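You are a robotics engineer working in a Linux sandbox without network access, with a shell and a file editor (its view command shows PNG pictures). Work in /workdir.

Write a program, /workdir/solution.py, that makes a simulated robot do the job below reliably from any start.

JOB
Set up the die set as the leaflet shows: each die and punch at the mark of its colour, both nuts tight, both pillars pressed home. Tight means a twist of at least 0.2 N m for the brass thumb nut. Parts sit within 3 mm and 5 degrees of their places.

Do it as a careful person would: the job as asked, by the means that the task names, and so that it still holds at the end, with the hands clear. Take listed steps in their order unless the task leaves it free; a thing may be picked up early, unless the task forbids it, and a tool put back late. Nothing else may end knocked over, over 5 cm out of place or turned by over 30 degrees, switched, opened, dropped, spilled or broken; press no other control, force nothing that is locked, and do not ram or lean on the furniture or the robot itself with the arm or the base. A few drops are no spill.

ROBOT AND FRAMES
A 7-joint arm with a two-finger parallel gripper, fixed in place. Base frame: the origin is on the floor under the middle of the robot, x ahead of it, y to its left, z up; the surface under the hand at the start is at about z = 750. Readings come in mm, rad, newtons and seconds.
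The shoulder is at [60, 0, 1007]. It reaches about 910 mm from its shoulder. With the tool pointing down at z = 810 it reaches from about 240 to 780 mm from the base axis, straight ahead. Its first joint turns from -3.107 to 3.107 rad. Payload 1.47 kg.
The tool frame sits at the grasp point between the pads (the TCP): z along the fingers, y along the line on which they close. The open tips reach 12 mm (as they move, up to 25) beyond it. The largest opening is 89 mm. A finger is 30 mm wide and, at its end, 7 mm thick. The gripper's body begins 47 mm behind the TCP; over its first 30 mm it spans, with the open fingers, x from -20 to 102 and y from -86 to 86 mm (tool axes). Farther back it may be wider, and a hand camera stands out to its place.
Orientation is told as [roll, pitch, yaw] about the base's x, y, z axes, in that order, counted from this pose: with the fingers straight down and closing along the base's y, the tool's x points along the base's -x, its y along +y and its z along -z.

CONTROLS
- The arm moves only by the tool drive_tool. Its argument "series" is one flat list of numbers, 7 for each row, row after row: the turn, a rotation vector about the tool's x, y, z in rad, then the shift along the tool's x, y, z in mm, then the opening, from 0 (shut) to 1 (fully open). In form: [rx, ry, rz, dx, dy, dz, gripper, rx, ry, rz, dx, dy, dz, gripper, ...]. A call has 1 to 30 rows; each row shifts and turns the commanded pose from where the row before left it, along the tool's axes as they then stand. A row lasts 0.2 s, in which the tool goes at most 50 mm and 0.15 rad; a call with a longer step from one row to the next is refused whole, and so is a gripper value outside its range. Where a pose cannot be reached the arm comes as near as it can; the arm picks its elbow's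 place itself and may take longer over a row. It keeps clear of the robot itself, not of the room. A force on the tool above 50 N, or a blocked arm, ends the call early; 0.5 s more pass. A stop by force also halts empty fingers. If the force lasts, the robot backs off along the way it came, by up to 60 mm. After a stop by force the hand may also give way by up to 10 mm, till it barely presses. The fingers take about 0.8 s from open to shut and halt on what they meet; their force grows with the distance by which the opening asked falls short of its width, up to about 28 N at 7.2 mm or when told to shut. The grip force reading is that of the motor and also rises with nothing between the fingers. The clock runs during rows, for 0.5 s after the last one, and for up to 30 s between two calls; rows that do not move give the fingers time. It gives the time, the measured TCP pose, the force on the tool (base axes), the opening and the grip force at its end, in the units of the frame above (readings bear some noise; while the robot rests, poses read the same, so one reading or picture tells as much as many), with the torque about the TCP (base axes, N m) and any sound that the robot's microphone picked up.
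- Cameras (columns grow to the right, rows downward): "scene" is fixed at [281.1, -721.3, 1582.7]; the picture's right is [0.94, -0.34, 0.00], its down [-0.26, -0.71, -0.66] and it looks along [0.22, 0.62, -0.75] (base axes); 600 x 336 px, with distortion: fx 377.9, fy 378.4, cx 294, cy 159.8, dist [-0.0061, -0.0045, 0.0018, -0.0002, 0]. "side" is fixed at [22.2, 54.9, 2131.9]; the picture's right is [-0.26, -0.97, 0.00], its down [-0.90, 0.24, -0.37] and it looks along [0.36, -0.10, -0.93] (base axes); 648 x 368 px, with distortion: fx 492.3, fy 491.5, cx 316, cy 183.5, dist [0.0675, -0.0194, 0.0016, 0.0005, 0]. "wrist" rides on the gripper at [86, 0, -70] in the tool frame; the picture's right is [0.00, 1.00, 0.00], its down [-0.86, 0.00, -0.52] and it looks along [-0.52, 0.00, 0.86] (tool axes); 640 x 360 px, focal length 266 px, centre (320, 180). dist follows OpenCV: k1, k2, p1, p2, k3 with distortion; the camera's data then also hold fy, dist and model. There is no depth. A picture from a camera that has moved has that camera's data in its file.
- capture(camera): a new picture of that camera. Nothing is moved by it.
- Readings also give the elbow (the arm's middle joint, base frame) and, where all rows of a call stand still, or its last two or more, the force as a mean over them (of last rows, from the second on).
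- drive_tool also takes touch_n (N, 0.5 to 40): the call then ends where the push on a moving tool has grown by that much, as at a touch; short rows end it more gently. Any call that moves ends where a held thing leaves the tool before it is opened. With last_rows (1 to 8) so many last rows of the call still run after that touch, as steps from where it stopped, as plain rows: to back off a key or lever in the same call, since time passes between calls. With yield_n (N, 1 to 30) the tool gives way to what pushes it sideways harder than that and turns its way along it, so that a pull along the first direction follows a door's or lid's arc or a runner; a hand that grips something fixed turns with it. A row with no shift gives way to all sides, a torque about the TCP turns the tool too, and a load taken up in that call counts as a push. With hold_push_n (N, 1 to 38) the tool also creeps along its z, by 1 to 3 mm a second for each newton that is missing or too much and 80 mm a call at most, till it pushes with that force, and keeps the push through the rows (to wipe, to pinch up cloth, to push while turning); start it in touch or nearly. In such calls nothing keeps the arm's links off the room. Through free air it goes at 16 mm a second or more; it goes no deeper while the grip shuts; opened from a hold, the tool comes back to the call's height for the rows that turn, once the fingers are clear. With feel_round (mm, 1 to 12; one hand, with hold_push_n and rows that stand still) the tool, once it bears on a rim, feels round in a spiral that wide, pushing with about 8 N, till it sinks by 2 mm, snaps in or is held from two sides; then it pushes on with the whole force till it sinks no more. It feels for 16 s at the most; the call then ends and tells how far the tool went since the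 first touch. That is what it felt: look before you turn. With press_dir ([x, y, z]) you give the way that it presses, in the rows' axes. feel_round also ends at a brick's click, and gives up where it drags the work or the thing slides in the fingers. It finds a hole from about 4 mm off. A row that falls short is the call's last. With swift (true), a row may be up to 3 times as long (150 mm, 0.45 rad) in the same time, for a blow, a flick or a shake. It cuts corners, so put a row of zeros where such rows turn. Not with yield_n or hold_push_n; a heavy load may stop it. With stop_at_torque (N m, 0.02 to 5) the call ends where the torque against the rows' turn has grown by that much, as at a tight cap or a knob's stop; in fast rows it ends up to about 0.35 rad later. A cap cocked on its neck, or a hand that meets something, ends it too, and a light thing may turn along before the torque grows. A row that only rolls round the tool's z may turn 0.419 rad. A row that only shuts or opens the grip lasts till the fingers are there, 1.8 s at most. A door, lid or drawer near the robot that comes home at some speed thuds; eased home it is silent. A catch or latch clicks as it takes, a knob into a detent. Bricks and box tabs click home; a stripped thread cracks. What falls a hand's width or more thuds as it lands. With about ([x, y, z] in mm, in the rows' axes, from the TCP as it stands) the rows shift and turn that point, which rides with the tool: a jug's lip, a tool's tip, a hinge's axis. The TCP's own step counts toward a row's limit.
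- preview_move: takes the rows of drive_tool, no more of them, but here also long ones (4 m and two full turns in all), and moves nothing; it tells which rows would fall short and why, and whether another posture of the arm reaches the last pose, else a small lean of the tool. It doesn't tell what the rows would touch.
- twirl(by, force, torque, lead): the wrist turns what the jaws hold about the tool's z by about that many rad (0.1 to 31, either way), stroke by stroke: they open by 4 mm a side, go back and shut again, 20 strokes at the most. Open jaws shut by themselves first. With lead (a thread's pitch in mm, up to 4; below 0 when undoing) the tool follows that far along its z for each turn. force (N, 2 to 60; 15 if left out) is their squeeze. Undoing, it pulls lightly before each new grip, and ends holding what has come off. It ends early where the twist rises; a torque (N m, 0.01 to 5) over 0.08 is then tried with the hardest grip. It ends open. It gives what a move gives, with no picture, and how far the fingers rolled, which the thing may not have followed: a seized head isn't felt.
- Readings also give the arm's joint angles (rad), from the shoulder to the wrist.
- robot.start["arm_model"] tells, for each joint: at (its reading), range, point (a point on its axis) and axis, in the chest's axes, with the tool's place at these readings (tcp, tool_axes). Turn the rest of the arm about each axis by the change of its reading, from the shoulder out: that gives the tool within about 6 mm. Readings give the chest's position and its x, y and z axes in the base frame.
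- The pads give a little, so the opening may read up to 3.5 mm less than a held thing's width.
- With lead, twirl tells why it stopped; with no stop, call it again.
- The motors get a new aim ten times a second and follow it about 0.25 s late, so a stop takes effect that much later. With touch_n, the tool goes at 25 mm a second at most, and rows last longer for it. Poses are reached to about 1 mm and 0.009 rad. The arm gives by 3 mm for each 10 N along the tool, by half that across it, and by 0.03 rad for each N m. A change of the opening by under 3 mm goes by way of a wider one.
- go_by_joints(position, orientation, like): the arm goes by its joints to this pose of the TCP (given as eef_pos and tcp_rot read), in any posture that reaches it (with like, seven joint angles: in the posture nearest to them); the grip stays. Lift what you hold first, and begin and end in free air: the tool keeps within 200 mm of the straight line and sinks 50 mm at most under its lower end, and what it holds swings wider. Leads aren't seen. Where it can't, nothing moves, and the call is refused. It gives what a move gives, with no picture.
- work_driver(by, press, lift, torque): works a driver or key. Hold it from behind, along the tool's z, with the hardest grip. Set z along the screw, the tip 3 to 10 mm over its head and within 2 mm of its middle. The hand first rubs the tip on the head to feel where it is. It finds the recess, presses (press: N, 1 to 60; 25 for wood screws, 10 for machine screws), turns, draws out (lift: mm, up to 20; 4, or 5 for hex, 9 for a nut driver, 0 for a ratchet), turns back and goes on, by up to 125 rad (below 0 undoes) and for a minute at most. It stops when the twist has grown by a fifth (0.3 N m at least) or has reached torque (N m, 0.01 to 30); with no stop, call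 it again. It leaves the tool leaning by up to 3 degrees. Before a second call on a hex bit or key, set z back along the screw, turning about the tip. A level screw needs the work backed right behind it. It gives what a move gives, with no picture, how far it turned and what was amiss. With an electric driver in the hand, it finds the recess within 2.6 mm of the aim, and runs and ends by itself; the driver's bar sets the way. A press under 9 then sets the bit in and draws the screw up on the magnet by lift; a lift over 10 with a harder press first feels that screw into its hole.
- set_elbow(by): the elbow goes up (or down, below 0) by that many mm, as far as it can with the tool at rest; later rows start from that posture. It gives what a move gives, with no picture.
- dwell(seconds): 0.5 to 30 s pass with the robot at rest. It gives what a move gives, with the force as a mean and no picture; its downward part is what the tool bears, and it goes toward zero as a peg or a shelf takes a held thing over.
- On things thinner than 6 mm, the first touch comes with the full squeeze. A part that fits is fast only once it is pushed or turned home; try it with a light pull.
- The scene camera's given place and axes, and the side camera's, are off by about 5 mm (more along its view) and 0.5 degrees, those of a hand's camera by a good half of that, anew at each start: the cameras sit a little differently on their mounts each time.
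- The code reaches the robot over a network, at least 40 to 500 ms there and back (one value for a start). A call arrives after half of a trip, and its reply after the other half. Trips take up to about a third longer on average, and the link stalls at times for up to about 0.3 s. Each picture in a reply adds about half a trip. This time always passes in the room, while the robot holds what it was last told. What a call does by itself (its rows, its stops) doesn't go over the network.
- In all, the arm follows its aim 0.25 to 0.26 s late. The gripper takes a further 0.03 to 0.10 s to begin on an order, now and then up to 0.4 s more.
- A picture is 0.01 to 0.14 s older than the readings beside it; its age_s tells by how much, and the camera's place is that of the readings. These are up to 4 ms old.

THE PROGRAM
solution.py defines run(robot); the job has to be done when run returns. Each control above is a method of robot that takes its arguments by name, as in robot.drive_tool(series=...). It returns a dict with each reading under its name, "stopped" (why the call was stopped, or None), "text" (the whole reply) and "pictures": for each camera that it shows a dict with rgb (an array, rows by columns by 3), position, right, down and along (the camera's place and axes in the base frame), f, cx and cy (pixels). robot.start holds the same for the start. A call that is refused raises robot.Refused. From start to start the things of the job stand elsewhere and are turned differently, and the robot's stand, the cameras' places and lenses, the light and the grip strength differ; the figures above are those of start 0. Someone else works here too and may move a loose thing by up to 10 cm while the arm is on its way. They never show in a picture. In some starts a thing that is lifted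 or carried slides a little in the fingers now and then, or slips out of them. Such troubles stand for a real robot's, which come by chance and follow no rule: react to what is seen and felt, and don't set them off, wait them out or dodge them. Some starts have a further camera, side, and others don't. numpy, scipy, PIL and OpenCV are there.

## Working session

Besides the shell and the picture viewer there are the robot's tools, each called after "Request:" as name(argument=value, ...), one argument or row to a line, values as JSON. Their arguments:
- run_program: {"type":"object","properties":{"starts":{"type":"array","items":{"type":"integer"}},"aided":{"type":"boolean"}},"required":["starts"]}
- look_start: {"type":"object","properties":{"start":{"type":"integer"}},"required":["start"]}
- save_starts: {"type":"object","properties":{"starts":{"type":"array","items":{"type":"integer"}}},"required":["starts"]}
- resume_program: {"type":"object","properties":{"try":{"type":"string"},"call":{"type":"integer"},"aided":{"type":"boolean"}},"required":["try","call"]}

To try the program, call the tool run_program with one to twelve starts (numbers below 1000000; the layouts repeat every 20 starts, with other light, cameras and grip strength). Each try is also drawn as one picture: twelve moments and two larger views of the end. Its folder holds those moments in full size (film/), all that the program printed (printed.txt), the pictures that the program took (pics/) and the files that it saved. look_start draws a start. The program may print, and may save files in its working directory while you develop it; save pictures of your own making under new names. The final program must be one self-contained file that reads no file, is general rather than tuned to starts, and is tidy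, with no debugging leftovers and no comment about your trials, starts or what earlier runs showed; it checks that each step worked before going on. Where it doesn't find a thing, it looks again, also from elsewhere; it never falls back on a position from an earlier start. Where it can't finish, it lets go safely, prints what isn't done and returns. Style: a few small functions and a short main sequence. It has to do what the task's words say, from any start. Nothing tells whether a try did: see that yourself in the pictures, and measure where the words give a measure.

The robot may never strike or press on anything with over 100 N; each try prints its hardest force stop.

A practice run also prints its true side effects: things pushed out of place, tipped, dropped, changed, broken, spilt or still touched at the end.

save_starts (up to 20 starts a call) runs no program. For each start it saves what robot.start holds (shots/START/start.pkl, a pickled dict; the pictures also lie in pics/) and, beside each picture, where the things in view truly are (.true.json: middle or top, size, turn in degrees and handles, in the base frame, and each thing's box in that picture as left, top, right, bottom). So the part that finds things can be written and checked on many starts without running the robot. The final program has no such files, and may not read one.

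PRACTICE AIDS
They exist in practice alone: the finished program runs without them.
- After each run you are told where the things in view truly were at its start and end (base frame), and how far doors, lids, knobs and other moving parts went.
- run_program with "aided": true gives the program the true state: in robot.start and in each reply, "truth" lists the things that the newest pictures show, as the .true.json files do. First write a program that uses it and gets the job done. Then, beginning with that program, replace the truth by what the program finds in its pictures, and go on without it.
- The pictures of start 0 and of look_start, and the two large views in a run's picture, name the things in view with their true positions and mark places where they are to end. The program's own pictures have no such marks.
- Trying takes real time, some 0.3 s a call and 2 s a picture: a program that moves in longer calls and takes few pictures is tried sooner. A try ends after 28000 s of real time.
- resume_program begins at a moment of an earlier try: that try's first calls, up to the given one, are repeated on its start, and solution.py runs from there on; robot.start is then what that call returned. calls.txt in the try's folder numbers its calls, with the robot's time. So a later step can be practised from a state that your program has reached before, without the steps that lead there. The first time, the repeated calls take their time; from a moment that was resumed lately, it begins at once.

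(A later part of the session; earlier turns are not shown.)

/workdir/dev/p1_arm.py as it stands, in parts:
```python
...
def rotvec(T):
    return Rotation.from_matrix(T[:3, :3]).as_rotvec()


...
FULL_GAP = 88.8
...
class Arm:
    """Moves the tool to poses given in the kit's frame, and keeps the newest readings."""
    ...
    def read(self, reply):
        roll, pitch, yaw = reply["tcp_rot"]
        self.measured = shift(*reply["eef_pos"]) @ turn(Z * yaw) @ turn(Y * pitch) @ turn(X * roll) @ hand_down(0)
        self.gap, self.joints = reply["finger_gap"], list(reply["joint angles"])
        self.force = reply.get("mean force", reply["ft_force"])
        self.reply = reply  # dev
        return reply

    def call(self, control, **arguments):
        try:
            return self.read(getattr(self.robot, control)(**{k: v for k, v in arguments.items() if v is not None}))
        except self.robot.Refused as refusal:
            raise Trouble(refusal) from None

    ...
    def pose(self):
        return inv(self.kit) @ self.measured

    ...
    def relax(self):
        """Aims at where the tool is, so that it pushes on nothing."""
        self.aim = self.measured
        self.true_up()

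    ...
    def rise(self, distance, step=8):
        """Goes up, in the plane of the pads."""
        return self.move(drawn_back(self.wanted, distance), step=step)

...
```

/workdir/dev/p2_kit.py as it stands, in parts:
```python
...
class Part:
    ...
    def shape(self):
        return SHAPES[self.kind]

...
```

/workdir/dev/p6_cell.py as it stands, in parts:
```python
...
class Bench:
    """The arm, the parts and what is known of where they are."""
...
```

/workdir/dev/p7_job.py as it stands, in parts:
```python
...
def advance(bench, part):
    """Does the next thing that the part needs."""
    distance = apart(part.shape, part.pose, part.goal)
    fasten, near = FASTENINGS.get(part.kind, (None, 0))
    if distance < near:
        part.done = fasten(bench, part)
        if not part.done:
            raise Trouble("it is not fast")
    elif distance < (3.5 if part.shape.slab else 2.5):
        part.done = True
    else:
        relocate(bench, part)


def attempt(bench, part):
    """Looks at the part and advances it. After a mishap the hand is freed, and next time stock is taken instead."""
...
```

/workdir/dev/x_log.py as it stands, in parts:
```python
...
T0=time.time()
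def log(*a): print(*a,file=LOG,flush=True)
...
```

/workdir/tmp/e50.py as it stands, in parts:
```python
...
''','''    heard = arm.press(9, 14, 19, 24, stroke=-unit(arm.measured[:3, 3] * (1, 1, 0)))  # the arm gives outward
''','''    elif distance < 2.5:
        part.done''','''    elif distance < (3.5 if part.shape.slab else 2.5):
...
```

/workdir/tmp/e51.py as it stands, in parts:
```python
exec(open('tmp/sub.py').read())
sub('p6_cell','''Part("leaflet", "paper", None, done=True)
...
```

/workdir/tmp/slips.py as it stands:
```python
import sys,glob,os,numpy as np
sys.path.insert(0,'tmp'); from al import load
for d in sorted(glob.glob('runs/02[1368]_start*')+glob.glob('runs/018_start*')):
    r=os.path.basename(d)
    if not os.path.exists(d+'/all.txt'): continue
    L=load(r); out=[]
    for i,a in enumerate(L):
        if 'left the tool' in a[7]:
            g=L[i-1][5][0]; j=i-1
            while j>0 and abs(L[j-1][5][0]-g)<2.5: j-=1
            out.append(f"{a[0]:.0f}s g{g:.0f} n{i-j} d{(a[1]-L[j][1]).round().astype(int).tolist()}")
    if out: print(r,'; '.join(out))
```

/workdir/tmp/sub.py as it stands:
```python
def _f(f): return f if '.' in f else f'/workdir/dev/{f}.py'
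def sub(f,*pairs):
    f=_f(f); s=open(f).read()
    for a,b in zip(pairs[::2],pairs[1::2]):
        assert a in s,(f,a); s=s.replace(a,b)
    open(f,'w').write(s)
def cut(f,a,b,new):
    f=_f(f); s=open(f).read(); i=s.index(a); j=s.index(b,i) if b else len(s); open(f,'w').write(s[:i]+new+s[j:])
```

View /workdir/tmp/v.png

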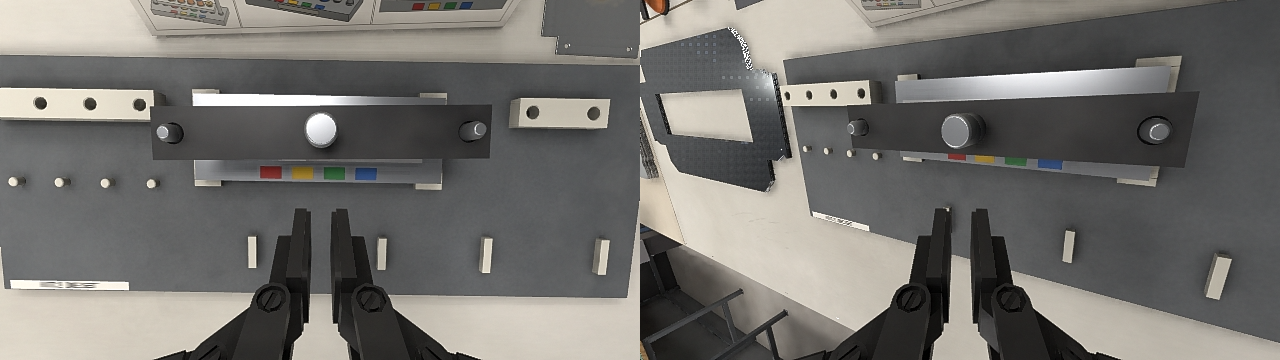

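```bash
cd /workdir; cat dev/x_drop.py dev/build.sh; python3 tmp/slips.py >/dev/null; sed -i "s/'runs\/02\[1368\]_start\*')+glob.glob('runs\/018_start\*')/'runs\/'+sys.argv[1]+'_start*')/" tmp/slips.py; python3 tmp/slips.py 029; tail -n1 -q runs/029_*/log.txt | cut -c1-50
```

```text
def run(robot):
    bench = Bench(robot); arm=bench.arm
    steps=bench.survey(); pillars=steps[4]
    rng=np.random.default_rng(int(abs(robot.start['pictures']['scene']['position'][0])*10))
    pickle.dump([(p.kind,p.colour,p.goal,p.pose) for p in bench.parts],open('parts.pkl','wb'))
    for k in range(4):
        p=pillars[k%2]; p.troubles=p.stops=0
        if k>1 and not p.done: continue
        p.done=False
        try:
            bench.inspect(p); plan=make_plan(Room(arm,bench.others(p)),p); log_plan(p,plan)
            if k==0 and rng.random()<.5:
                s=rng.uniform(8,35); log('EVENT slide',s)
                _pick=pick
                def slid(b,part,pl):
                    t=pl.take; pl.take=shift(0,0,s)@t; h=_pick(b,part,pl); pl.take=t; return h
                globals()['pick']=slid
                try: transfer(bench,p,plan)
                finally: globals()['pick']=_pick
            else:
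                held=pick(bench,p,plan); arm.move(shift(0,0,30)@arm.wanted,step=8)
                f=np.clip(rng.uniform(-.2,1.2),0,1); at=(1-f)*PILLAR_SEATS[k%2]*(1,1,0.)+f*p.goal[:3,3]; at[2]=110 if 0<f<1 else rng.uniform(60,110)
                tool=shift(*at-p.goal[:3,3])@plan.leave
                if np.isinf(arm.strain(tool)): tool=shift(*at-p.goal[:3,3])@turn(-.35*Y)@plan.leave; tool=shift(*at-(tool@held)[:3,3])@tool
                bench.travel(tool,0,p,held); log_held(bench,p,held)
                log('EVENT drop',at); arm.grip(18); p.pose=arm.pose@held; arm.rise(40)
        except Trouble as e:
            log('SETUP TROUBLE',e)
            with suppress(Trouble): let_go(arm)
        FASTENINGS['pillar']=(press_home if k>1 else (lambda b,p: True),4)
        for _ in range(9):
            if not p.done and p.troubles<3: attempt(bench,p)
        log('RESULT',k,p.done,p.troubles); print('RESULT',k,p.done,p.troubles)
#!/bin/bash
# build.sh final | dev | x_NAME
cd /workdir
if [ "$1" = final ]; then cat dev/p[0-9]*.py | grep -v '# dev$' > solution.py
elif [ "$1" = dev ]; then cat dev/p[0-9]*.py dev/x_log.py > solution.py
else cat dev/p[0-9]*.py dev/x_log.py dev/$1.py > solution.py; fi
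python3 -m py_compile solution.py && wc -l solution.py; rm -rf __pycache__
029_start132 1688s g0 n2 d[0, 0, 0]
029_start134 1908s g12 n2 d[-184, 38, 97]
029_start140 310s g26 n2 d[-1, -2, 68]; 770s g0 n1 d[1, 0, 1]; 2518s g24 n1 d[0, 0, 25]
029_start142 449s g24 n2 d[294, -159, 94]; 718s g25 n2 d[74, -174, 84]
029_start145 290s g24 n2 d[61, -156, 98]; 606s g18 n1 d[0, -1, 24]; 798s g18 n2 d[236, 319, 107]; 2275s g24 n2 d[3, -174, 155]
029_start147 294s g0 n1 d[0, 0, 0]; 453s g24 n2 d[29, -38, 83]; 783s g25 n2 d[104, -197, 97]; 1110s g20 n1 d[0, -1, 29]; 2254s g22 n2 d[3, -60, 153]
[2383s p211 cpu231 wall3114] striker plate inspect
[2452s p253 cpu237 wall2954] striker plate inspect
[2463s p240 cpu253 wall3382] striker plate inspect
[2456s p218 cpu226 wall2944] striker plate inspect
[1953s p176 cpu210 wall2569] striker plate inspect
[1782s p169 cpu206 wall2553] striker plate inspect
[2768s p259 cpu234 wall3510] striker plate inspect
[1840s p163 cpu211 wall2549] striker plate inspect
[2511s p270 cpu244 wall3036] striker plate inspect
[2503s p295 cpu256 wall3188] striker plate inspect
[2899s p360 cpu290 wall3462] striker plate inspect
```

```bash
cd /workdir; cat > tmp/e52.py <<'E'
exec(open('tmp/sub.py').read())
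sub('p7_job','distance < (3.5 if part.shape.slab else 2.5)','distance < 2.5')
E
python3 tmp/e52.py; cat > dev/x_slip.py <<'E'

S=dict(rows=None,rng=None,near=False,n={})
_pick,_drive,_grip,_stock,_run=pick,Arm.drive,Arm.grip,Bench.take_stock,run
def pick(b,part,plan):
    h=_pick(b,part,plan); n=S['n'].get(id(part),0)
    p={'die':.35,'spacer':.6,'sleeve':.4,'punch':.5}.get(part.kind,.7)
    if S['rng'].random()<p and n<(2 if part.shape.slab else 1): S['rows']=int(S['rng'].uniform(5,42)); S['part']=part
    return h
def grip(s,o): S['rows']=None; _grip(s,o)
def drive(s,steps,**k):
    if S['rows'] is None or k.get('hold_push_n'): return _drive(s,steps,**k)
    n=S['rows']
    if n>=len(steps): S['rows']-=len(steps); return _drive(s,steps,**k)
    S['rows']=None; steps=(list(steps)+[np.eye(4)]*3)[:n+3]
    rows=[[*rotvec(T),*T[:3,3],(s.gap+7)/FULL_GAP*(i>=n)] for i,T in enumerate(steps)]
    s.call('drive_tool',series=np.ravel(rows).tolist(),touch_n=k.get('touch_n')); s.opening=s.gap; s.relax()
    log('EVENT drop',S['part'],s.pose[:3,3]); S['n'][id(S['part'])]=S['n'].get(id(S['part']),0)+1; S['near']=norm(s.pose[:2,3])<150
    s.rise(30); _grip(s,0)
    return dict(s.reply,stopped='let fall')
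def stock(b):
    b.upset=False
    if S['near'] or S['rng'].random()<.15: _stock(b)
Arm.grip,Arm.drive,Bench.take_stock=grip,drive,stock
_print=print
def print(*a,**k):
    if k or 'let fall' not in a[0]: _print(*a,**k)
def assemble(bench, steps):
    steps = [sorted(step, key=lambda p: p.pose is None or p.pose[2, 2] > 0.9) for step in steps]
    for _ in range(170):
        waiting = next(filter(None, ([part for part in step if not part.done] for step in steps)), None)
        if not waiting or time.time()-T0>6000: return
        part=min(waiting, key=lambda part: part.troubles // 3)
        if part.troubles>=6 or part.stops>5:
            _print('GIVEN UP',part); log('GIVEN UP',part); pickle.dump([(p.kind,p.colour,p.goal,p.pose,p.done) for p in bench.parts],open(f'parts_{part.kind}.pkl','wb'))
            if part.kind in('spacer','guide plate','sleeve'): return
            for st in steps:
                if part in st: st.remove(part)
            continue
        attempt(bench, part)
def run(robot):
    S['rng']=np.random.default_rng(int(abs(robot.start.get('pictures',{'scene':{'position':[1]}})['scene']['position'][0])*10))
    _run(robot); _print('drops',sum(S['n'].values()))
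E
dev/build.sh x_slip; OMP_NUM_THREADS=1 timeout 560 python3 -u dev/mock.py | tail
```

```text
1463 solution.py
yellow die: the grip missed
yellow die: the grip missedTraceback (most recent call last):
  File "/workdir/dev/mock.py", line 57, in <module>
    t=time.time(); G['run'](rob); print('calls',rob.t,'pictures',rob.n,round(time.time()-t),'s')
                   ~~~~~~~~^^^^^
  File "/workdir/solution.py", line 1463, in run
    _run(robot); _print('drops',sum(S['n'].values()))
    ~~~~^^^^^^^
  File "/workdir/solution.py", line 1384, in run
    assemble(bench, bench.survey())
    ~~~~~~~~^^^^^^^^^^^^^^^^^^^^^^^
  File "/workdir/solution.py", line 1460, in assemble
    attempt(bench, part)
    ~~~~~~~^^^^^^^^^^^^^
  File "/workdir/solution.py", line 1360, in attempt
    advance(bench, part)
    ~~~~~~~^^^^^^^^^^^^^
  File "/workdir/solution.py", line 1350, in advance
    relocate(bench, part)
    ~~~~~~~~^^^^^^^^^^^^^
  File "/workdir/solution.py", line 1330, in relocate
    return transfer(bench, part, plan)
  File "/workdir/solution.py", line 1231, in transfer
    carry(bench, part, held, leave, plan.depth, proud)
    ~~~~~^^^^^^^^^^^^^^^^^^^^^^^^^^^^^^^^^^^^^^^^^^^^^
  File "/workdir/solution.py", line 1210, in carry
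    bench.travel(shift(0, 0, depth + 0.6 * part.shape.clearance) @ tool, 0, part, held)
    ~~~~~~~~~~~~^^^^^^^^^^^^^^^^^^^^^^^^^^^^^^^^^^^^^^^^^^^^^^^^^^^^^^^^^^^^^^^^^^^^^^^
  File "/workdir/solution.py", line 1019, in travel
    arm.move(*up, down[0], step=25 if part else 40)
    ~~~~~~~~^^^^^^^^^^^^^^^^^^^^^^^^^^^^^^^^^^^^^^^
  File "/workdir/solution.py", line 197, in move
    stopped = self.drive(steps, touch_n=touch)["stopped"]
              ~~~~~~~~~~^^^^^^^^^^^^^^^^^^^^^^
  File "/workdir/solution.py", line 1437, in drive
    s.call('drive_tool',series=np.ravel(rows).tolist(),touch_n=k.get('touch_n')); s.opening=s.gap; s.relax()
    ~~~~~~^^^^^^^^^^^^^^^^^^^^^^^^^^^^^^^^^^^^^^^^^^^^^^^^^^^^^^^^^^^^^^^^^^^^^^
  File "/workdir/solution.py", line 116, in call
    return self.read(getattr(self.robot, control)(**{k: v for k, v in arguments.items() if v is not None}))
                     ~~~~~~~~~~~~~~~~~~~~~~~~~~~~^^^^^^^^^^^^^^^^^^^^^^^^^^^^^^^^^^^^^^^^^^^^^^^^^^^^^^^^^
  File "/workdir/dev/mock.py", line 17, in drive_tool
    json.dumps([series,touch_n,hold_push_n,feel_round,press_dir]); A=np.reshape(series,(-1,7)); assert 1<=len(A)<=30
                                                                                                       ^^^^^^^^^^^^^
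AssertionError
```

```bash
cd /workdir; sed -i "s/S\['rows'\]=None; steps=/S['rows']=None; n=min(n,27); steps=/" dev/x_slip.py; dev/build.sh x_slip; OMP_NUM_THREADS=1 timeout 560 python3 -u dev/mock.py | tail -5
```

```text
1463 solution.py
yellow die: the grip missed
yellow die: the grip missed
The die set is put together.
drops 13
calls 1295 pictures 288 277 s
```

Request:
run_program(
  starts=[23,24,26,28,29,31,33,35,37,38,39],
  aided=true,
)

```text
start 23: the program ran to its end; ended at 3583 s after 2058 calls; force stops 0; side effects: none; picture: runs/030_start23/film.png
truly, at the start (base frame, mm): red die middle [563.0, 199.0, 777.0], turned 51.0 degrees; stripper sleeve middle [581.0, -107.0, 774.0], turned 89.0 degrees; red punch middle [697.0, 160.0, 788.0], turned -90.0 degrees; yellow die middle [472.0, 62.0, 777.0], turned 67.0 degrees; stripper sleeve middle [579.0, 24.0, 774.0], turned 71.0 degrees; yellow punch middle [628.0, 333.0, 764.0], turned 171.0 degrees; green die middle [562.0, 326.0, 765.0], turned 178.0 degrees; stripper sleeve middle [766.0, 324.0, 760.0], turned 150.0 degrees; green punch middle [723.0, 112.0, 788.0], turned -121.0 degrees; blue die middle [534.0, 134.0, 777.0], turned -113.0 degrees; stripper sleeve middle [535.0, 83.0, 774.0], turned -86.0 degrees; blue punch middle [652.0, 189.0, 788.0], turned 89.0 degrees; guide plate middle [524.0, -377.0, 778.0], turned -90.0 degrees; spacer ring middle [751.0, -355.0, 771.0], turned 65.0 degrees; spacer ring middle [476.0, -45.0, 771.0], turned 5.0 degrees; striker plate middle [524.0, -95.0, 791.0], turned -90.0 degrees
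truly, at the end (base frame, mm): red die middle [662.0, -42.0, 783.0], turned -9.0 degrees; stripper sleeve middle [662.0, -149.0, 828.0], turned 88.0 degrees; red punch middle [662.0, -41.0, 827.0], turned -170.0 degrees; yellow die middle [662.0, -77.0, 783.0], turned -6.0 degrees; stripper sleeve middle [662.0, -77.0, 828.0], turned -2.0 degrees; yellow punch middle [662.0, -77.0, 827.0], turned -7.0 degrees; green die middle [662.0, -113.0, 783.0], turned 82.0 degrees; stripper sleeve middle [662.0, -113.0, 828.0], turned -104.0 degrees; green punch middle [662.0, -113.0, 827.0], turned 161.0 degrees; blue die middle [662.0, -150.0, 783.0], turned 169.0 degrees; stripper sleeve middle [662.0, -41.0, 828.0], turned 3.0 degrees; blue punch middle [662.0, -149.0, 827.0], turned 11.0 degrees; guide plate middle [662.0, -96.0, 812.0], turned -90.0 degrees; spacer ring middle [662.0, -8.0, 795.0], turned 68.0 degrees; spacer ring middle [663.0, -183.0, 795.0], turned -84.0 degrees; striker plate middle [663.0, -95.0, 875.0], turned -90.0 degrees
green die: stopped in row 2: the held thing left the tool; the commanded pose is now the measured one
nut: there is no room to grip it
nut: there is no room to grip it
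nut: there is no room to grip it
nut: there is no room to grip it
nut: there is no room to grip it
GIVEN UP nut
pillar: it would not go in
pillar: stopped in row 8: the held thing left the tool; the commanded pose is now the measured one
sleeve: the grip missed
sleeve: the fingers met something
sleeve: the fingers met something
Not done: nut
drops 11

start 24: the program ran to its end; ended at 2936 s after 1742 calls; force stops 0; side effects: none; picture: runs/030_start24/film.png
truly, at the start (base frame, mm): red die middle [582.0, 230.0, 777.0], turned -50.0 degrees; stripper sleeve middle [450.0, 126.0, 762.0], turned -65.0 degrees; red punch middle [784.0, 184.0, 776.0], turned -108.0 degrees; yellow die middle [576.0, 6.0, 777.0], turned 32.0 degrees; stripper sleeve middle [581.0, 145.0, 774.0], turned 56.0 degrees; yellow punch middle [756.0, 265.0, 788.0], turned -17.0 degrees; green die middle [489.0, 274.0, 777.0], turned 0.0 degrees; stripper sleeve middle [457.0, 328.0, 762.0], turned 22.0 degrees; green punch middle [689.0, 76.0, 788.0], turned -154.0 degrees; blue die middle [507.0, 155.0, 777.0], turned 129.0 degrees; stripper sleeve middle [616.0, 82.0, 774.0], turned -148.0 degrees; blue punch middle [735.0, 221.0, 788.0], turned 20.0 degrees; guide plate middle [524.0, -377.0, 778.0], turned -90.0 degrees; spacer ring middle [525.0, -69.0, 771.0], turned -166.0 degrees; spacer ring middle [736.0, -215.0, 771.0], turned -104.0 degrees; striker plate middle [429.0, -97.0, 777.0], turned 81.0 degrees
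truly, at the end (base frame, mm): red die middle [662.0, -41.0, 783.0], turned -110.0 degrees; stripper sleeve middle [450.0, 126.0, 762.0], turned -65.0 degrees; red punch middle [784.0, 184.0, 776.0], turned -108.0 degrees; yellow die middle [662.0, -77.0, 783.0], turned -34.0 degrees; stripper sleeve middle [581.0, 145.0, 774.0], turned 56.0 degrees; yellow punch middle [756.0, 265.0, 788.0], turned -17.0 degrees; green die middle [586.0, -56.0, 777.0], turned -148.0 degrees; stripper sleeve middle [457.0, 328.0, 762.0], turned 22.0 degrees; green punch middle [689.0, 76.0, 788.0], turned -154.0 degrees; blue die middle [662.0, -149.0, 783.0], turned 65.0 degrees; stripper sleeve middle [616.0, 82.0, 774.0], turned -148.0 degrees; blue punch middle [735.0, 221.0, 788.0], turned 20.0 degrees; guide plate middle [524.0, -377.0, 778.0], turned -90.0 degrees; spacer ring middle [604.0, -31.0, 771.0], turned 143.0 degrees; spacer ring middle [662.0, -183.0, 795.0], turned 157.0 degrees; striker plate middle [429.0, -97.0, 777.0], turned 81.0 degrees
green die: it is not to be found
green die: it is not to be found
green die: it is not to be found
green die: it is not to be found
green die: it is not to be found
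GIVEN UP green die
spacer: the fingers met something
spacer: the fingers met something
spacer: the fingers met something
spacer: the fingers met something
spacer: the fingers met something
GIVEN UP spacer
Not done: green die, spacer, guide plate, nut, nut, pillar, pillar, sleeve, sleeve, sleeve, sleeve, red punch, yellow punch, green punch, blue punch, striker plate
drops 4

start 26: the program ran to its end; ended at 3673 s after 1991 calls; force stops 0; side effects: none; picture: runs/030_start26/film.png
truly, at the start (base frame, mm): red die middle [531.0, 244.0, 777.0], turned -91.0 degrees; stripper sleeve middle [591.0, 200.0, 774.0], turned 48.0 degrees; red punch middle [667.0, 166.0, 771.0], turned 3.0 degrees; yellow die middle [437.0, 74.0, 762.0], turned -88.0 degrees; stripper sleeve middle [692.0, 374.0, 762.0], turned 61.0 degrees; yellow punch middle [623.0, 380.0, 764.0], turned -114.0 degrees; green die middle [602.0, 303.0, 777.0], turned -85.0 degrees; stripper sleeve middle [507.0, 162.0, 774.0], turned 73.0 degrees; green punch middle [726.0, 148.0, 788.0], turned -142.0 degrees; blue die middle [441.0, 186.0, 763.0], turned -89.0 degrees; stripper sleeve middle [643.0, 307.0, 774.0], turned -180.0 degrees; blue punch middle [657.0, 246.0, 788.0], turned 11.0 degrees; guide plate middle [524.0, -327.0, 778.0], turned -90.0 degrees; spacer ring middle [449.0, -86.0, 759.0], turned 74.0 degrees; spacer ring middle [475.0, -133.0, 771.0], turned 172.0 degrees; striker plate middle [524.0, -45.0, 791.0], turned -90.0 degrees
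truly, at the end (base frame, mm): red die middle [662.0, 9.0, 783.0], turned -168.0 degrees; stripper sleeve middle [662.0, -63.0, 828.0], turned -77.0 degrees; red punch middle [663.0, 9.0, 827.0], turned -26.0 degrees; stripper sleeve middle [662.0, -98.0, 828.0], turned -102.0 degrees; yellow punch middle [662.0, -27.0, 827.0], turned -112.0 degrees; green die middle [662.0, -63.0, 783.0], turned -153.0 degrees; stripper sleeve middle [663.0, 9.0, 828.0], turned -23.0 degrees; green punch middle [662.0, -63.0, 827.0], turned 135.0 degrees; blue die middle [662.0, -100.0, 783.0], turned -83.0 degrees; stripper sleeve middle [662.0, -27.0, 828.0], turned 111.0 degrees; blue punch middle [663.0, -99.0, 827.0], turned -56.0 degrees; guide plate middle [663.0, -45.0, 812.0], turned -90.0 degrees; spacer ring middle [662.0, 43.0, 795.0], turned -13.0 degrees; spacer ring middle [662.0, -134.0, 795.0], turned 82.0 degrees; striker plate middle [662.0, -46.0, 875.0], turned -90.0 degrees; brass thumb nut middle [662.0, -133.0, 823.0], turned -78.0 degrees
yellow die: stopped in row 12: the held thing left the tool; the commanded pose is now the measured one
blue die: stopped in row 1: the held thing left the tool; the commanded pose is now the measured one
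green die: the grip missed
red punch: stopped in row 11: the held thing left the tool; the commanded pose is now the measured one
The die set is put together.
drops 7

start 28: the program ran to its end; ended at 5238 s after 2651 calls; force stops 0; side effects: none; picture: runs/030_start28/film.png
truly, at the start (base frame, mm): red die middle [631.0, 268.0, 777.0], turned -42.0 degrees; stripper sleeve middle [549.0, -163.0, 774.0], turned 30.0 degrees; red punch middle [651.0, 163.0, 771.0], turned -144.0 degrees; yellow die middle [554.0, 139.0, 777.0], turned 20.0 degrees; stripper sleeve middle [439.0, 138.0, 762.0], turned -132.0 degrees; yellow punch middle [697.0, 363.0, 776.0], turned 138.0 degrees; green die middle [568.0, 349.0, 777.0], turned -179.0 degrees; stripper sleeve middle [644.0, 325.0, 774.0], turned -170.0 degrees; green punch middle [740.0, 138.0, 788.0], turned 69.0 degrees; blue die middle [527.0, 210.0, 777.0], turned -90.0 degrees; stripper sleeve middle [750.0, 302.0, 774.0], turned -147.0 degrees; blue punch middle [788.0, 227.0, 776.0], turned -93.0 degrees; guide plate middle [524.0, -327.0, 778.0], turned -90.0 degrees; spacer ring middle [435.0, -8.0, 759.0], turned 74.0 degrees; spacer ring middle [661.0, -272.0, 771.0], turned 111.0 degrees; striker plate middle [457.0, -86.0, 782.0], turned 10.0 degrees
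truly, at the end (base frame, mm): red die middle [662.0, 9.0, 783.0], turned -101.0 degrees; stripper sleeve middle [662.0, -28.0, 828.0], turned 78.0 degrees; red punch middle [662.0, 9.0, 827.0], turned 1.0 degrees; yellow die middle [662.0, -27.0, 783.0], turned -61.0 degrees; stripper sleeve middle [662.0, -63.0, 828.0], turned -167.0 degrees; yellow punch middle [662.0, -27.0, 827.0], turned 25.0 degrees; stripper sleeve middle [661.0, -99.0, 828.0], turned 121.0 degrees; green punch middle [662.0, -63.0, 827.0], turned -16.0 degrees; blue die middle [662.0, -100.0, 783.0], turned -168.0 degrees; stripper sleeve middle [662.0, 9.0, 828.0], turned -96.0 degrees; blue punch middle [662.0, -99.0, 827.0], turned -31.0 degrees; guide plate middle [662.0, -45.0, 812.0], turned -90.0 degrees; spacer ring middle [663.0, 43.0, 795.0], turned -104.0 degrees; spacer ring middle [662.0, -133.0, 795.0], turned 44.0 degrees; striker plate middle [661.0, -45.0, 875.0], turned 90.0 degrees; brass thumb nut middle [662.0, -133.0, 823.0], turned 2.0 degrees
green die: stopped in row 4: the held thing left the tool; the commanded pose is now the measured one
nut: there is no room to grip it
nut: there is no room to grip it
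nut: there is no room to grip it
sleeve: stopped in row 11: the held thing left the tool; the commanded pose is now the measured one
striker plate: stopped in row 3: the held thing left the tool; the commanded pose is now the measured one
The die set is put together.
drops 13

start 29: the program ran to its end; ended at 1378 s after 789 calls; force stops 0; side effects: none; picture: runs/030_start29/film.png
truly, at the start (base frame, mm): red die middle [527.0, 215.0, 777.0], turned -90.0 degrees; stripper sleeve middle [781.0, 238.0, 760.0], turned 91.0 degrees; red punch middle [646.0, 177.0, 771.0], turned -84.0 degrees; yellow die middle [469.0, 119.0, 777.0], turned -162.0 degrees; stripper sleeve middle [479.0, 169.0, 774.0], turned -113.0 degrees; yellow punch middle [749.0, 337.0, 776.0], turned 178.0 degrees; green die middle [479.0, 241.0, 777.0], turned 127.0 degrees; stripper sleeve middle [581.0, 10.0, 774.0], turned -85.0 degrees; green punch middle [724.0, 96.0, 788.0], turned 103.0 degrees; blue die middle [527.0, 160.0, 777.0], turned -90.0 degrees; stripper sleeve middle [645.0, 287.0, 774.0], turned 142.0 degrees; blue punch middle [662.0, 224.0, 788.0], turned -152.0 degrees; guide plate middle [524.0, -377.0, 778.0], turned -90.0 degrees; spacer ring middle [655.0, -278.0, 771.0], turned -167.0 degrees; spacer ring middle [474.0, -151.0, 771.0], turned 107.0 degrees; striker plate middle [524.0, -95.0, 791.0], turned -90.0 degrees
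truly, at the end (base frame, mm): red die middle [662.0, -41.0, 783.0], turned -133.0 degrees; stripper sleeve middle [781.0, 238.0, 760.0], turned 91.0 degrees; red punch middle [646.0, 177.0, 771.0], turned -84.0 degrees; yellow die middle [662.0, -77.0, 783.0], turned 114.0 degrees; stripper sleeve middle [479.0, 169.0, 774.0], turned -113.0 degrees; yellow punch middle [749.0, 337.0, 776.0], turned 178.0 degrees; green die middle [662.0, -113.0, 783.0], turned 50.0 degrees; stripper sleeve middle [581.0, 10.0, 774.0], turned -85.0 degrees; green punch middle [724.0, 96.0, 788.0], turned 103.0 degrees; blue die middle [662.0, -150.0, 783.0], turned -173.0 degrees; stripper sleeve middle [645.0, 287.0, 774.0], turned 142.0 degrees; blue punch middle [662.0, 224.0, 788.0], turned -152.0 degrees; guide plate middle [561.0, -115.0, 781.0], turned -90.0 degrees; spacer ring middle [662.0, -184.0, 795.0], turned 105.0 degrees; spacer ring middle [662.0, -7.0, 795.0], turned 23.0 degrees; striker plate middle [523.0, -95.0, 791.0], turned -90.0 degrees
red die: stopped in row 10: the held thing left the tool; the commanded pose is now the measured one
guide plate: there is no room to grip it
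guide plate: there is no room to grip it
guide plate: there is no room to grip it
guide plate: there is no room to grip it
guide plate: there is no room to grip it
GIVEN UP guide plate
Not done: guide plate, nut, nut, pillar, pillar, sleeve, sleeve, sleeve, sleeve, red punch, yellow punch, green punch, blue punch, striker plate
drops 1

start 31: the program ran to its end; ended at 3891 s after 2138 calls; force stops 0; side effects: none; picture: runs/030_start31/film.png
truly, at the start (base frame, mm): red die middle [648.0, 194.0, 777.0], turned 77.0 degrees; stripper sleeve middle [577.0, 254.0, 774.0], turned -46.0 degrees; red punch middle [728.0, 122.0, 771.0], turned -171.0 degrees; yellow die middle [435.0, 71.0, 762.0], turned 88.0 degrees; stripper sleeve middle [468.0, 14.0, 774.0], turned 55.0 degrees; yellow punch middle [687.0, 328.0, 776.0], turned -61.0 degrees; green die middle [510.0, 258.0, 777.0], turned 116.0 degrees; stripper sleeve middle [469.0, -77.0, 774.0], turned -126.0 degrees; green punch middle [735.0, 50.0, 788.0], turned -88.0 degrees; blue die middle [547.0, 95.0, 777.0], turned 93.0 degrees; stripper sleeve middle [573.0, 324.0, 762.0], turned -146.0 degrees; blue punch middle [697.0, 215.0, 788.0], turned -90.0 degrees; guide plate middle [524.0, -377.0, 778.0], turned -90.0 degrees; spacer ring middle [739.0, -149.0, 771.0], turned -147.0 degrees; spacer ring middle [584.0, -249.0, 771.0], turned -87.0 degrees; striker plate middle [524.0, -95.0, 791.0], turned -90.0 degrees
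truly, at the end (base frame, mm): red die middle [663.0, -41.0, 783.0], turned -6.0 degrees; stripper sleeve middle [662.0, -41.0, 828.0], turned -158.0 degrees; red punch middle [662.0, -41.0, 827.0], turned 31.0 degrees; yellow die middle [663.0, -77.0, 783.0], turned -53.0 degrees; stripper sleeve middle [662.0, -113.0, 828.0], turned 130.0 degrees; yellow punch middle [662.0, -78.0, 827.0], turned -169.0 degrees; green die middle [662.0, -113.0, 783.0], turned 67.0 degrees; stripper sleeve middle [661.0, -77.0, 828.0], turned -6.0 degrees; green punch middle [662.0, -113.0, 827.0], turned -166.0 degrees; blue die middle [662.0, -150.0, 783.0], turned 170.0 degrees; stripper sleeve middle [662.0, -149.0, 828.0], turned -175.0 degrees; blue punch middle [662.0, -149.0, 827.0], turned -172.0 degrees; guide plate middle [662.0, -95.0, 812.0], turned -90.0 degrees; spacer ring middle [662.0, -183.0, 795.0], turned 131.0 degrees; spacer ring middle [663.0, -7.0, 795.0], turned 168.0 degrees; striker plate middle [662.0, -95.0, 875.0], turned -90.0 degrees
nut: stopped in row 14: the held thing left the tool; the commanded pose is now the measured one
sleeve: the grip missed
The die set is put together.
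drops 11

start 33: the program ran to its end; ended at 3392 s after 1736 calls; force stops 0; side effects: none; picture: runs/030_start33/film.png
truly, at the start (base frame, mm): red die middle [527.0, 265.0, 777.0], turned -90.0 degrees; stripper sleeve middle [450.0, 106.0, 762.0], turned 16.0 degrees; red punch middle [633.0, 206.0, 771.0], turned 104.0 degrees; yellow die middle [527.0, 155.0, 777.0], turned -90.0 degrees; stripper sleeve middle [441.0, -21.0, 762.0], turned 142.0 degrees; yellow punch middle [556.0, 314.0, 788.0], turned 12.0 degrees; green die middle [486.0, 297.0, 777.0], turned 85.0 degrees; stripper sleeve middle [671.0, 377.0, 762.0], turned 23.0 degrees; green punch middle [697.0, 155.0, 788.0], turned -90.0 degrees; blue die middle [424.0, 247.0, 765.0], turned 156.0 degrees; stripper sleeve middle [486.0, 378.0, 762.0], turned -100.0 degrees; blue punch middle [697.0, 265.0, 788.0], turned -90.0 degrees; guide plate middle [524.0, -327.0, 778.0], turned -90.0 degrees; spacer ring middle [750.0, -299.0, 771.0], turned -137.0 degrees; spacer ring middle [470.0, -302.0, 771.0], turned 167.0 degrees; striker plate middle [524.0, -45.0, 791.0], turned -90.0 degrees
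truly, at the end (base frame, mm): red die middle [662.0, 8.0, 783.0], turned -155.0 degrees; stripper sleeve middle [662.0, -27.0, 828.0], turned 78.0 degrees; red punch middle [662.0, 9.0, 827.0], turned 137.0 degrees; yellow die middle [662.0, -27.0, 783.0], turned -168.0 degrees; stripper sleeve middle [662.0, 9.0, 828.0], turned 55.0 degrees; yellow punch middle [662.0, -27.0, 827.0], turned -60.0 degrees; green die middle [662.0, -63.0, 783.0], turned 157.0 degrees; stripper sleeve middle [662.0, -99.0, 828.0], turned 10.0 degrees; green punch middle [662.0, -63.0, 827.0], turned -168.0 degrees; blue die middle [662.0, -100.0, 783.0], turned 86.0 degrees; stripper sleeve middle [661.0, -63.0, 828.0], turned 48.0 degrees; blue punch middle [661.0, -98.0, 827.0], turned 169.0 degrees; guide plate middle [662.0, -45.0, 812.0], turned -90.0 degrees; spacer ring middle [662.0, 43.0, 795.0], turned -123.0 degrees; spacer ring middle [662.0, -134.0, 795.0], turned 74.0 degrees; striker plate middle [662.0, -44.0, 875.0], turned -90.0 degrees
The die set is put together.
drops 10

start 35: the program ran to its end; ended at 4652 s after 2479 calls; force stops 0; side effects: none; picture: runs/030_start35/film.png
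truly, at the start (base frame, mm): red die middle [527.0, 215.0, 777.0], turned -90.0 degrees; stripper sleeve middle [581.0, -89.0, 774.0], turned 76.0 degrees; red punch middle [697.0, 160.0, 788.0], turned -90.0 degrees; yellow die middle [436.0, 81.0, 763.0], turned -89.0 degrees; stripper sleeve middle [475.0, 163.0, 774.0], turned 16.0 degrees; yellow punch middle [728.0, 274.0, 788.0], turned -44.0 degrees; green die middle [435.0, 249.0, 762.0], turned -89.0 degrees; stripper sleeve middle [448.0, 297.0, 760.0], turned 88.0 degrees; green punch middle [674.0, 120.0, 788.0], turned 7.0 degrees; blue die middle [427.0, 163.0, 765.0], turned 159.0 degrees; stripper sleeve middle [544.0, 261.0, 774.0], turned -44.0 degrees; blue punch middle [673.0, 204.0, 788.0], turned -137.0 degrees; guide plate middle [524.0, -377.0, 778.0], turned -90.0 degrees; spacer ring middle [683.0, -287.0, 771.0], turned 145.0 degrees; spacer ring middle [455.0, -159.0, 759.0], turned -36.0 degrees; striker plate middle [524.0, -95.0, 791.0], turned -90.0 degrees
truly, at the end (base frame, mm): red die middle [662.0, -42.0, 783.0], turned -56.0 degrees; stripper sleeve middle [662.0, -113.0, 828.0], turned -22.0 degrees; red punch middle [662.0, -41.0, 827.0], turned -88.0 degrees; yellow die middle [662.0, -77.0, 783.0], turned 142.0 degrees; stripper sleeve middle [662.0, -77.0, 828.0], turned -61.0 degrees; yellow punch middle [662.0, -77.0, 827.0], turned -136.0 degrees; green die middle [662.0, -113.0, 783.0], turned -123.0 degrees; stripper sleeve middle [662.0, -149.0, 828.0], turned 92.0 degrees; green punch middle [662.0, -113.0, 827.0], turned -65.0 degrees; blue die middle [662.0, -149.0, 783.0], turned 77.0 degrees; stripper sleeve middle [662.0, -41.0, 828.0], turned -136.0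 degrees; blue punch middle [662.0, -149.0, 827.0], turned 3.0 degrees; guide plate middle [662.0, -95.0, 812.0], turned -90.0 degrees; spacer ring middle [662.0, -184.0, 795.0], turned 32.0 degrees; striker plate middle [751.0, -171.0, 783.0], turned 93.0 degrees; brass thumb nut middle [662.0, -7.0, 823.0], turned 162.0 degrees
striker plate: it is not to be found
striker plate: there is no room to grip it
striker plate: there is no room to grip it
striker plate: there is no room to grip it
GIVEN UP striker plate
Not done: striker plate
drops 12

start 37: the program ran to its end; ended at 5367 s after 3323 calls; force stops 0; side effects: none; picture: runs/030_start37/film.png
truly, at the start (base frame, mm): red die middle [570.0, 367.0, 777.0], turned -179.0 degrees; stripper sleeve middle [440.0, 205.0, 762.0], turned -175.0 degrees; red punch middle [735.0, 323.0, 771.0], turned 17.0 degrees; yellow die middle [558.0, 243.0, 777.0], turned 110.0 degrees; stripper sleeve middle [483.0, 265.0, 774.0], turned 24.0 degrees; yellow punch middle [744.0, 488.0, 776.0], turned -165.0 degrees; green die middle [498.0, 449.0, 777.0], turned 100.0 degrees; stripper sleeve middle [611.0, 447.0, 774.0], turned -49.0 degrees; green punch middle [725.0, 233.0, 788.0], turned 110.0 degrees; blue die middle [527.0, 310.0, 777.0], turned -90.0 degrees; stripper sleeve middle [440.0, 411.0, 762.0], turned 56.0 degrees; blue punch middle [770.0, 386.0, 776.0], turned -128.0 degrees; guide plate middle [524.0, -227.0, 778.0], turned -90.0 degrees; spacer ring middle [772.0, -160.0, 759.0], turned 90.0 degrees; spacer ring middle [444.0, -165.0, 759.0], turned -135.0 degrees; striker plate middle [444.0, 59.0, 781.0], turned -5.0 degrees
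truly, at the end (base frame, mm): red die middle [662.0, 109.0, 783.0], turned 125.0 degrees; stripper sleeve middle [662.0, 0.0, 828.0], turned 90.0 degrees; red punch middle [662.0, 109.0, 827.0], turned -2.0 degrees; yellow die middle [662.0, 73.0, 783.0], turned 34.0 degrees; stripper sleeve middle [662.0, 109.0, 828.0], turned -69.0 degrees; yellow punch middle [662.0, 73.0, 827.0], turned 93.0 degrees; green die middle [662.0, 37.0, 783.0], turned -50.0 degrees; stripper sleeve middle [662.0, 73.0, 828.0], turned 43.0 degrees; green punch middle [662.0, 36.0, 827.0], turned 56.0 degrees; blue die middle [662.0, 1.0, 783.0], turned 147.0 degrees; stripper sleeve middle [662.0, 36.0, 828.0], turned -22.0 degrees; blue punch middle [662.0, 0.0, 827.0], turned 92.0 degrees; guide plate middle [662.0, 54.0, 812.0], turned -90.0 degrees; spacer ring middle [662.0, -33.0, 795.0], turned -123.0 degrees; spacer ring middle [663.0, 143.0, 795.0], turned 133.0 degrees; striker plate middle [535.0, 34.0, 792.0], turned -68.0 degrees
yellow die: stopped in row 12: the held thing left the tool; the commanded pose is now the measured one
yellow die: the grip missed
red punch: the grip missed
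striker plate: there is no room to grip it
striker plate: there is no room to grip it
striker plate: there is no room to grip it
striker plate: there is no room to grip it
striker plate: there is no room to grip it
GIVEN UP striker plate
Not done: striker plate
drops 13

start 38: the program ran to its end; ended at 3027 s after 1642 calls; force stops 0; side effects: none; picture: runs/030_start38/film.png
truly, at the start (base frame, mm): red die middle [527.0, 315.0, 777.0], turned -90.0 degrees; stripper sleeve middle [449.0, 409.0, 762.0], turned -69.0 degrees; red punch middle [763.0, 292.0, 765.0], turned -110.0 degrees; yellow die middle [589.0, 210.0, 777.0], turned 22.0 degrees; stripper sleeve middle [746.0, 24.0, 774.0], turned 22.0 degrees; yellow punch middle [656.0, 429.0, 776.0], turned 78.0 degrees; green die middle [432.0, 363.0, 763.0], turned 91.0 degrees; stripper sleeve middle [563.0, 106.0, 774.0], turned -56.0 degrees; green punch middle [697.0, 205.0, 788.0], turned -90.0 degrees; blue die middle [545.0, 270.0, 777.0], turned 112.0 degrees; stripper sleeve middle [751.0, 421.0, 762.0], turned 72.0 degrees; blue punch middle [751.0, 342.0, 788.0], turned -58.0 degrees; guide plate middle [524.0, -277.0, 778.0], turned -90.0 degrees; spacer ring middle [453.0, -145.0, 759.0], turned 90.0 degrees; spacer ring middle [533.0, -114.0, 771.0], turned -119.0 degrees; striker plate middle [456.0, 153.0, 781.0], turned -84.0 degrees
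truly, at the end (base frame, mm): red die middle [662.0, 58.0, 783.0], turned -161.0 degrees; stripper sleeve middle [662.0, -49.0, 828.0], turned -146.0 degrees; red punch middle [662.0, 59.0, 827.0], turned -149.0 degrees; yellow die middle [662.0, 22.0, 783.0], turned -59.0 degrees; stripper sleeve middle [661.0, 23.0, 828.0], turned 52.0 degrees; yellow punch middle [662.0, 23.0, 827.0], turned -32.0 degrees; green die middle [662.0, -14.0, 783.0], turned 162.0 degrees; stripper sleeve middle [662.0, 59.0, 828.0], turned -16.0 degrees; green punch middle [662.0, -14.0, 827.0], turned -162.0 degrees; blue die middle [662.0, -49.0, 783.0], turned 12.0 degrees; stripper sleeve middle [661.0, -14.0, 828.0], turned -56.0 degrees; blue punch middle [662.0, -49.0, 827.0], turned 10.0 degrees; guide plate middle [661.0, 5.0, 812.0], turned -90.0 degrees; spacer ring middle [662.0, 92.0, 795.0], turned 68.0 degrees; spacer ring middle [662.0, -84.0, 795.0], turned 159.0 degrees; striker plate middle [662.0, 5.0, 875.0], turned 90.0 degrees
red die: the grip missed
yellow punch: stopped in row 22: the held thing left the tool; the commanded pose is now the measured one
The die set is put together.
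drops 7

start 39: the program ran to its end; ended at 5549 s after 3406 calls; force stops 0; side effects: none; picture: runs/030_start39/film.png
truly, at the start (base frame, mm): red die middle [500.0, 331.0, 777.0], turned 152.0 degrees; stripper sleeve middle [579.0, 175.0, 774.0], turned 162.0 degrees; red punch middle [647.0, 268.0, 771.0], turned -10.0 degrees; yellow die middle [528.0, 181.0, 777.0], turned -48.0 degrees; stripper sleeve middle [443.0, 301.0, 762.0], turned 12.0 degrees; yellow punch middle [741.0, 367.0, 788.0], turned 11.0 degrees; green die middle [627.0, 428.0, 765.0], turned -45.0 degrees; stripper sleeve middle [568.0, 333.0, 774.0], turned 35.0 degrees; green punch middle [670.0, 212.0, 788.0], turned 99.0 degrees; blue die middle [565.0, 244.0, 777.0], turned -117.0 degrees; stripper sleeve middle [569.0, 388.0, 774.0], turned 141.0 degrees; blue punch middle [720.0, 303.0, 788.0], turned 113.0 degrees; guide plate middle [524.0, -277.0, 778.0], turned -90.0 degrees; spacer ring middle [780.0, -216.0, 759.0], turned -148.0 degrees; spacer ring middle [655.0, -219.0, 771.0], turned -117.0 degrees; striker plate middle [444.0, 2.0, 777.0], turned 91.0 degrees
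truly, at the end (base frame, mm): red die middle [662.0, 58.0, 783.0], turned 84.0 degrees; stripper sleeve middle [662.0, 59.0, 828.0], turned 69.0 degrees; red punch middle [662.0, 59.0, 827.0], turned 13.0 degrees; yellow die middle [662.0, 23.0, 783.0], turned -171.0 degrees; stripper sleeve middle [662.0, 22.0, 828.0], turned -78.0 degrees; yellow punch middle [662.0, 22.0, 827.0], turned 36.0 degrees; green die middle [662.0, -13.0, 783.0], turned -134.0 degrees; stripper sleeve middle [662.0, -49.0, 828.0], turned 48.0 degrees; green punch middle [662.0, -13.0, 827.0], turned 163.0 degrees; blue die middle [662.0, -50.0, 783.0], turned 166.0 degrees; stripper sleeve middle [662.0, -13.0, 828.0], turned 62.0 degrees; blue punch middle [662.0, -49.0, 827.0], turned -145.0 degrees; guide plate middle [662.0, 5.0, 812.0], turned -90.0 degrees; spacer ring middle [662.0, 93.0, 795.0], turned -14.0 degrees; spacer ring middle [662.0, -83.0, 795.0], turned 159.0 degrees; striker plate middle [442.0, -2.0, 777.0], turned 91.0 degrees
pillar: there is no room to grip it
pillar: there is no room to grip it
pillar: the grip missed
pillar: the grip missed
pillar: it is not to be found
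pillar: it is not to be found
pillar: it is not to be found
pillar: it is not to be found
pillar: it is not to be found
pillar: it is not to be found
GIVEN UP pillar
GIVEN UP pillar
striker plate: it slid past its place
Not done: pillar, pillar, striker plate
drops 12
```

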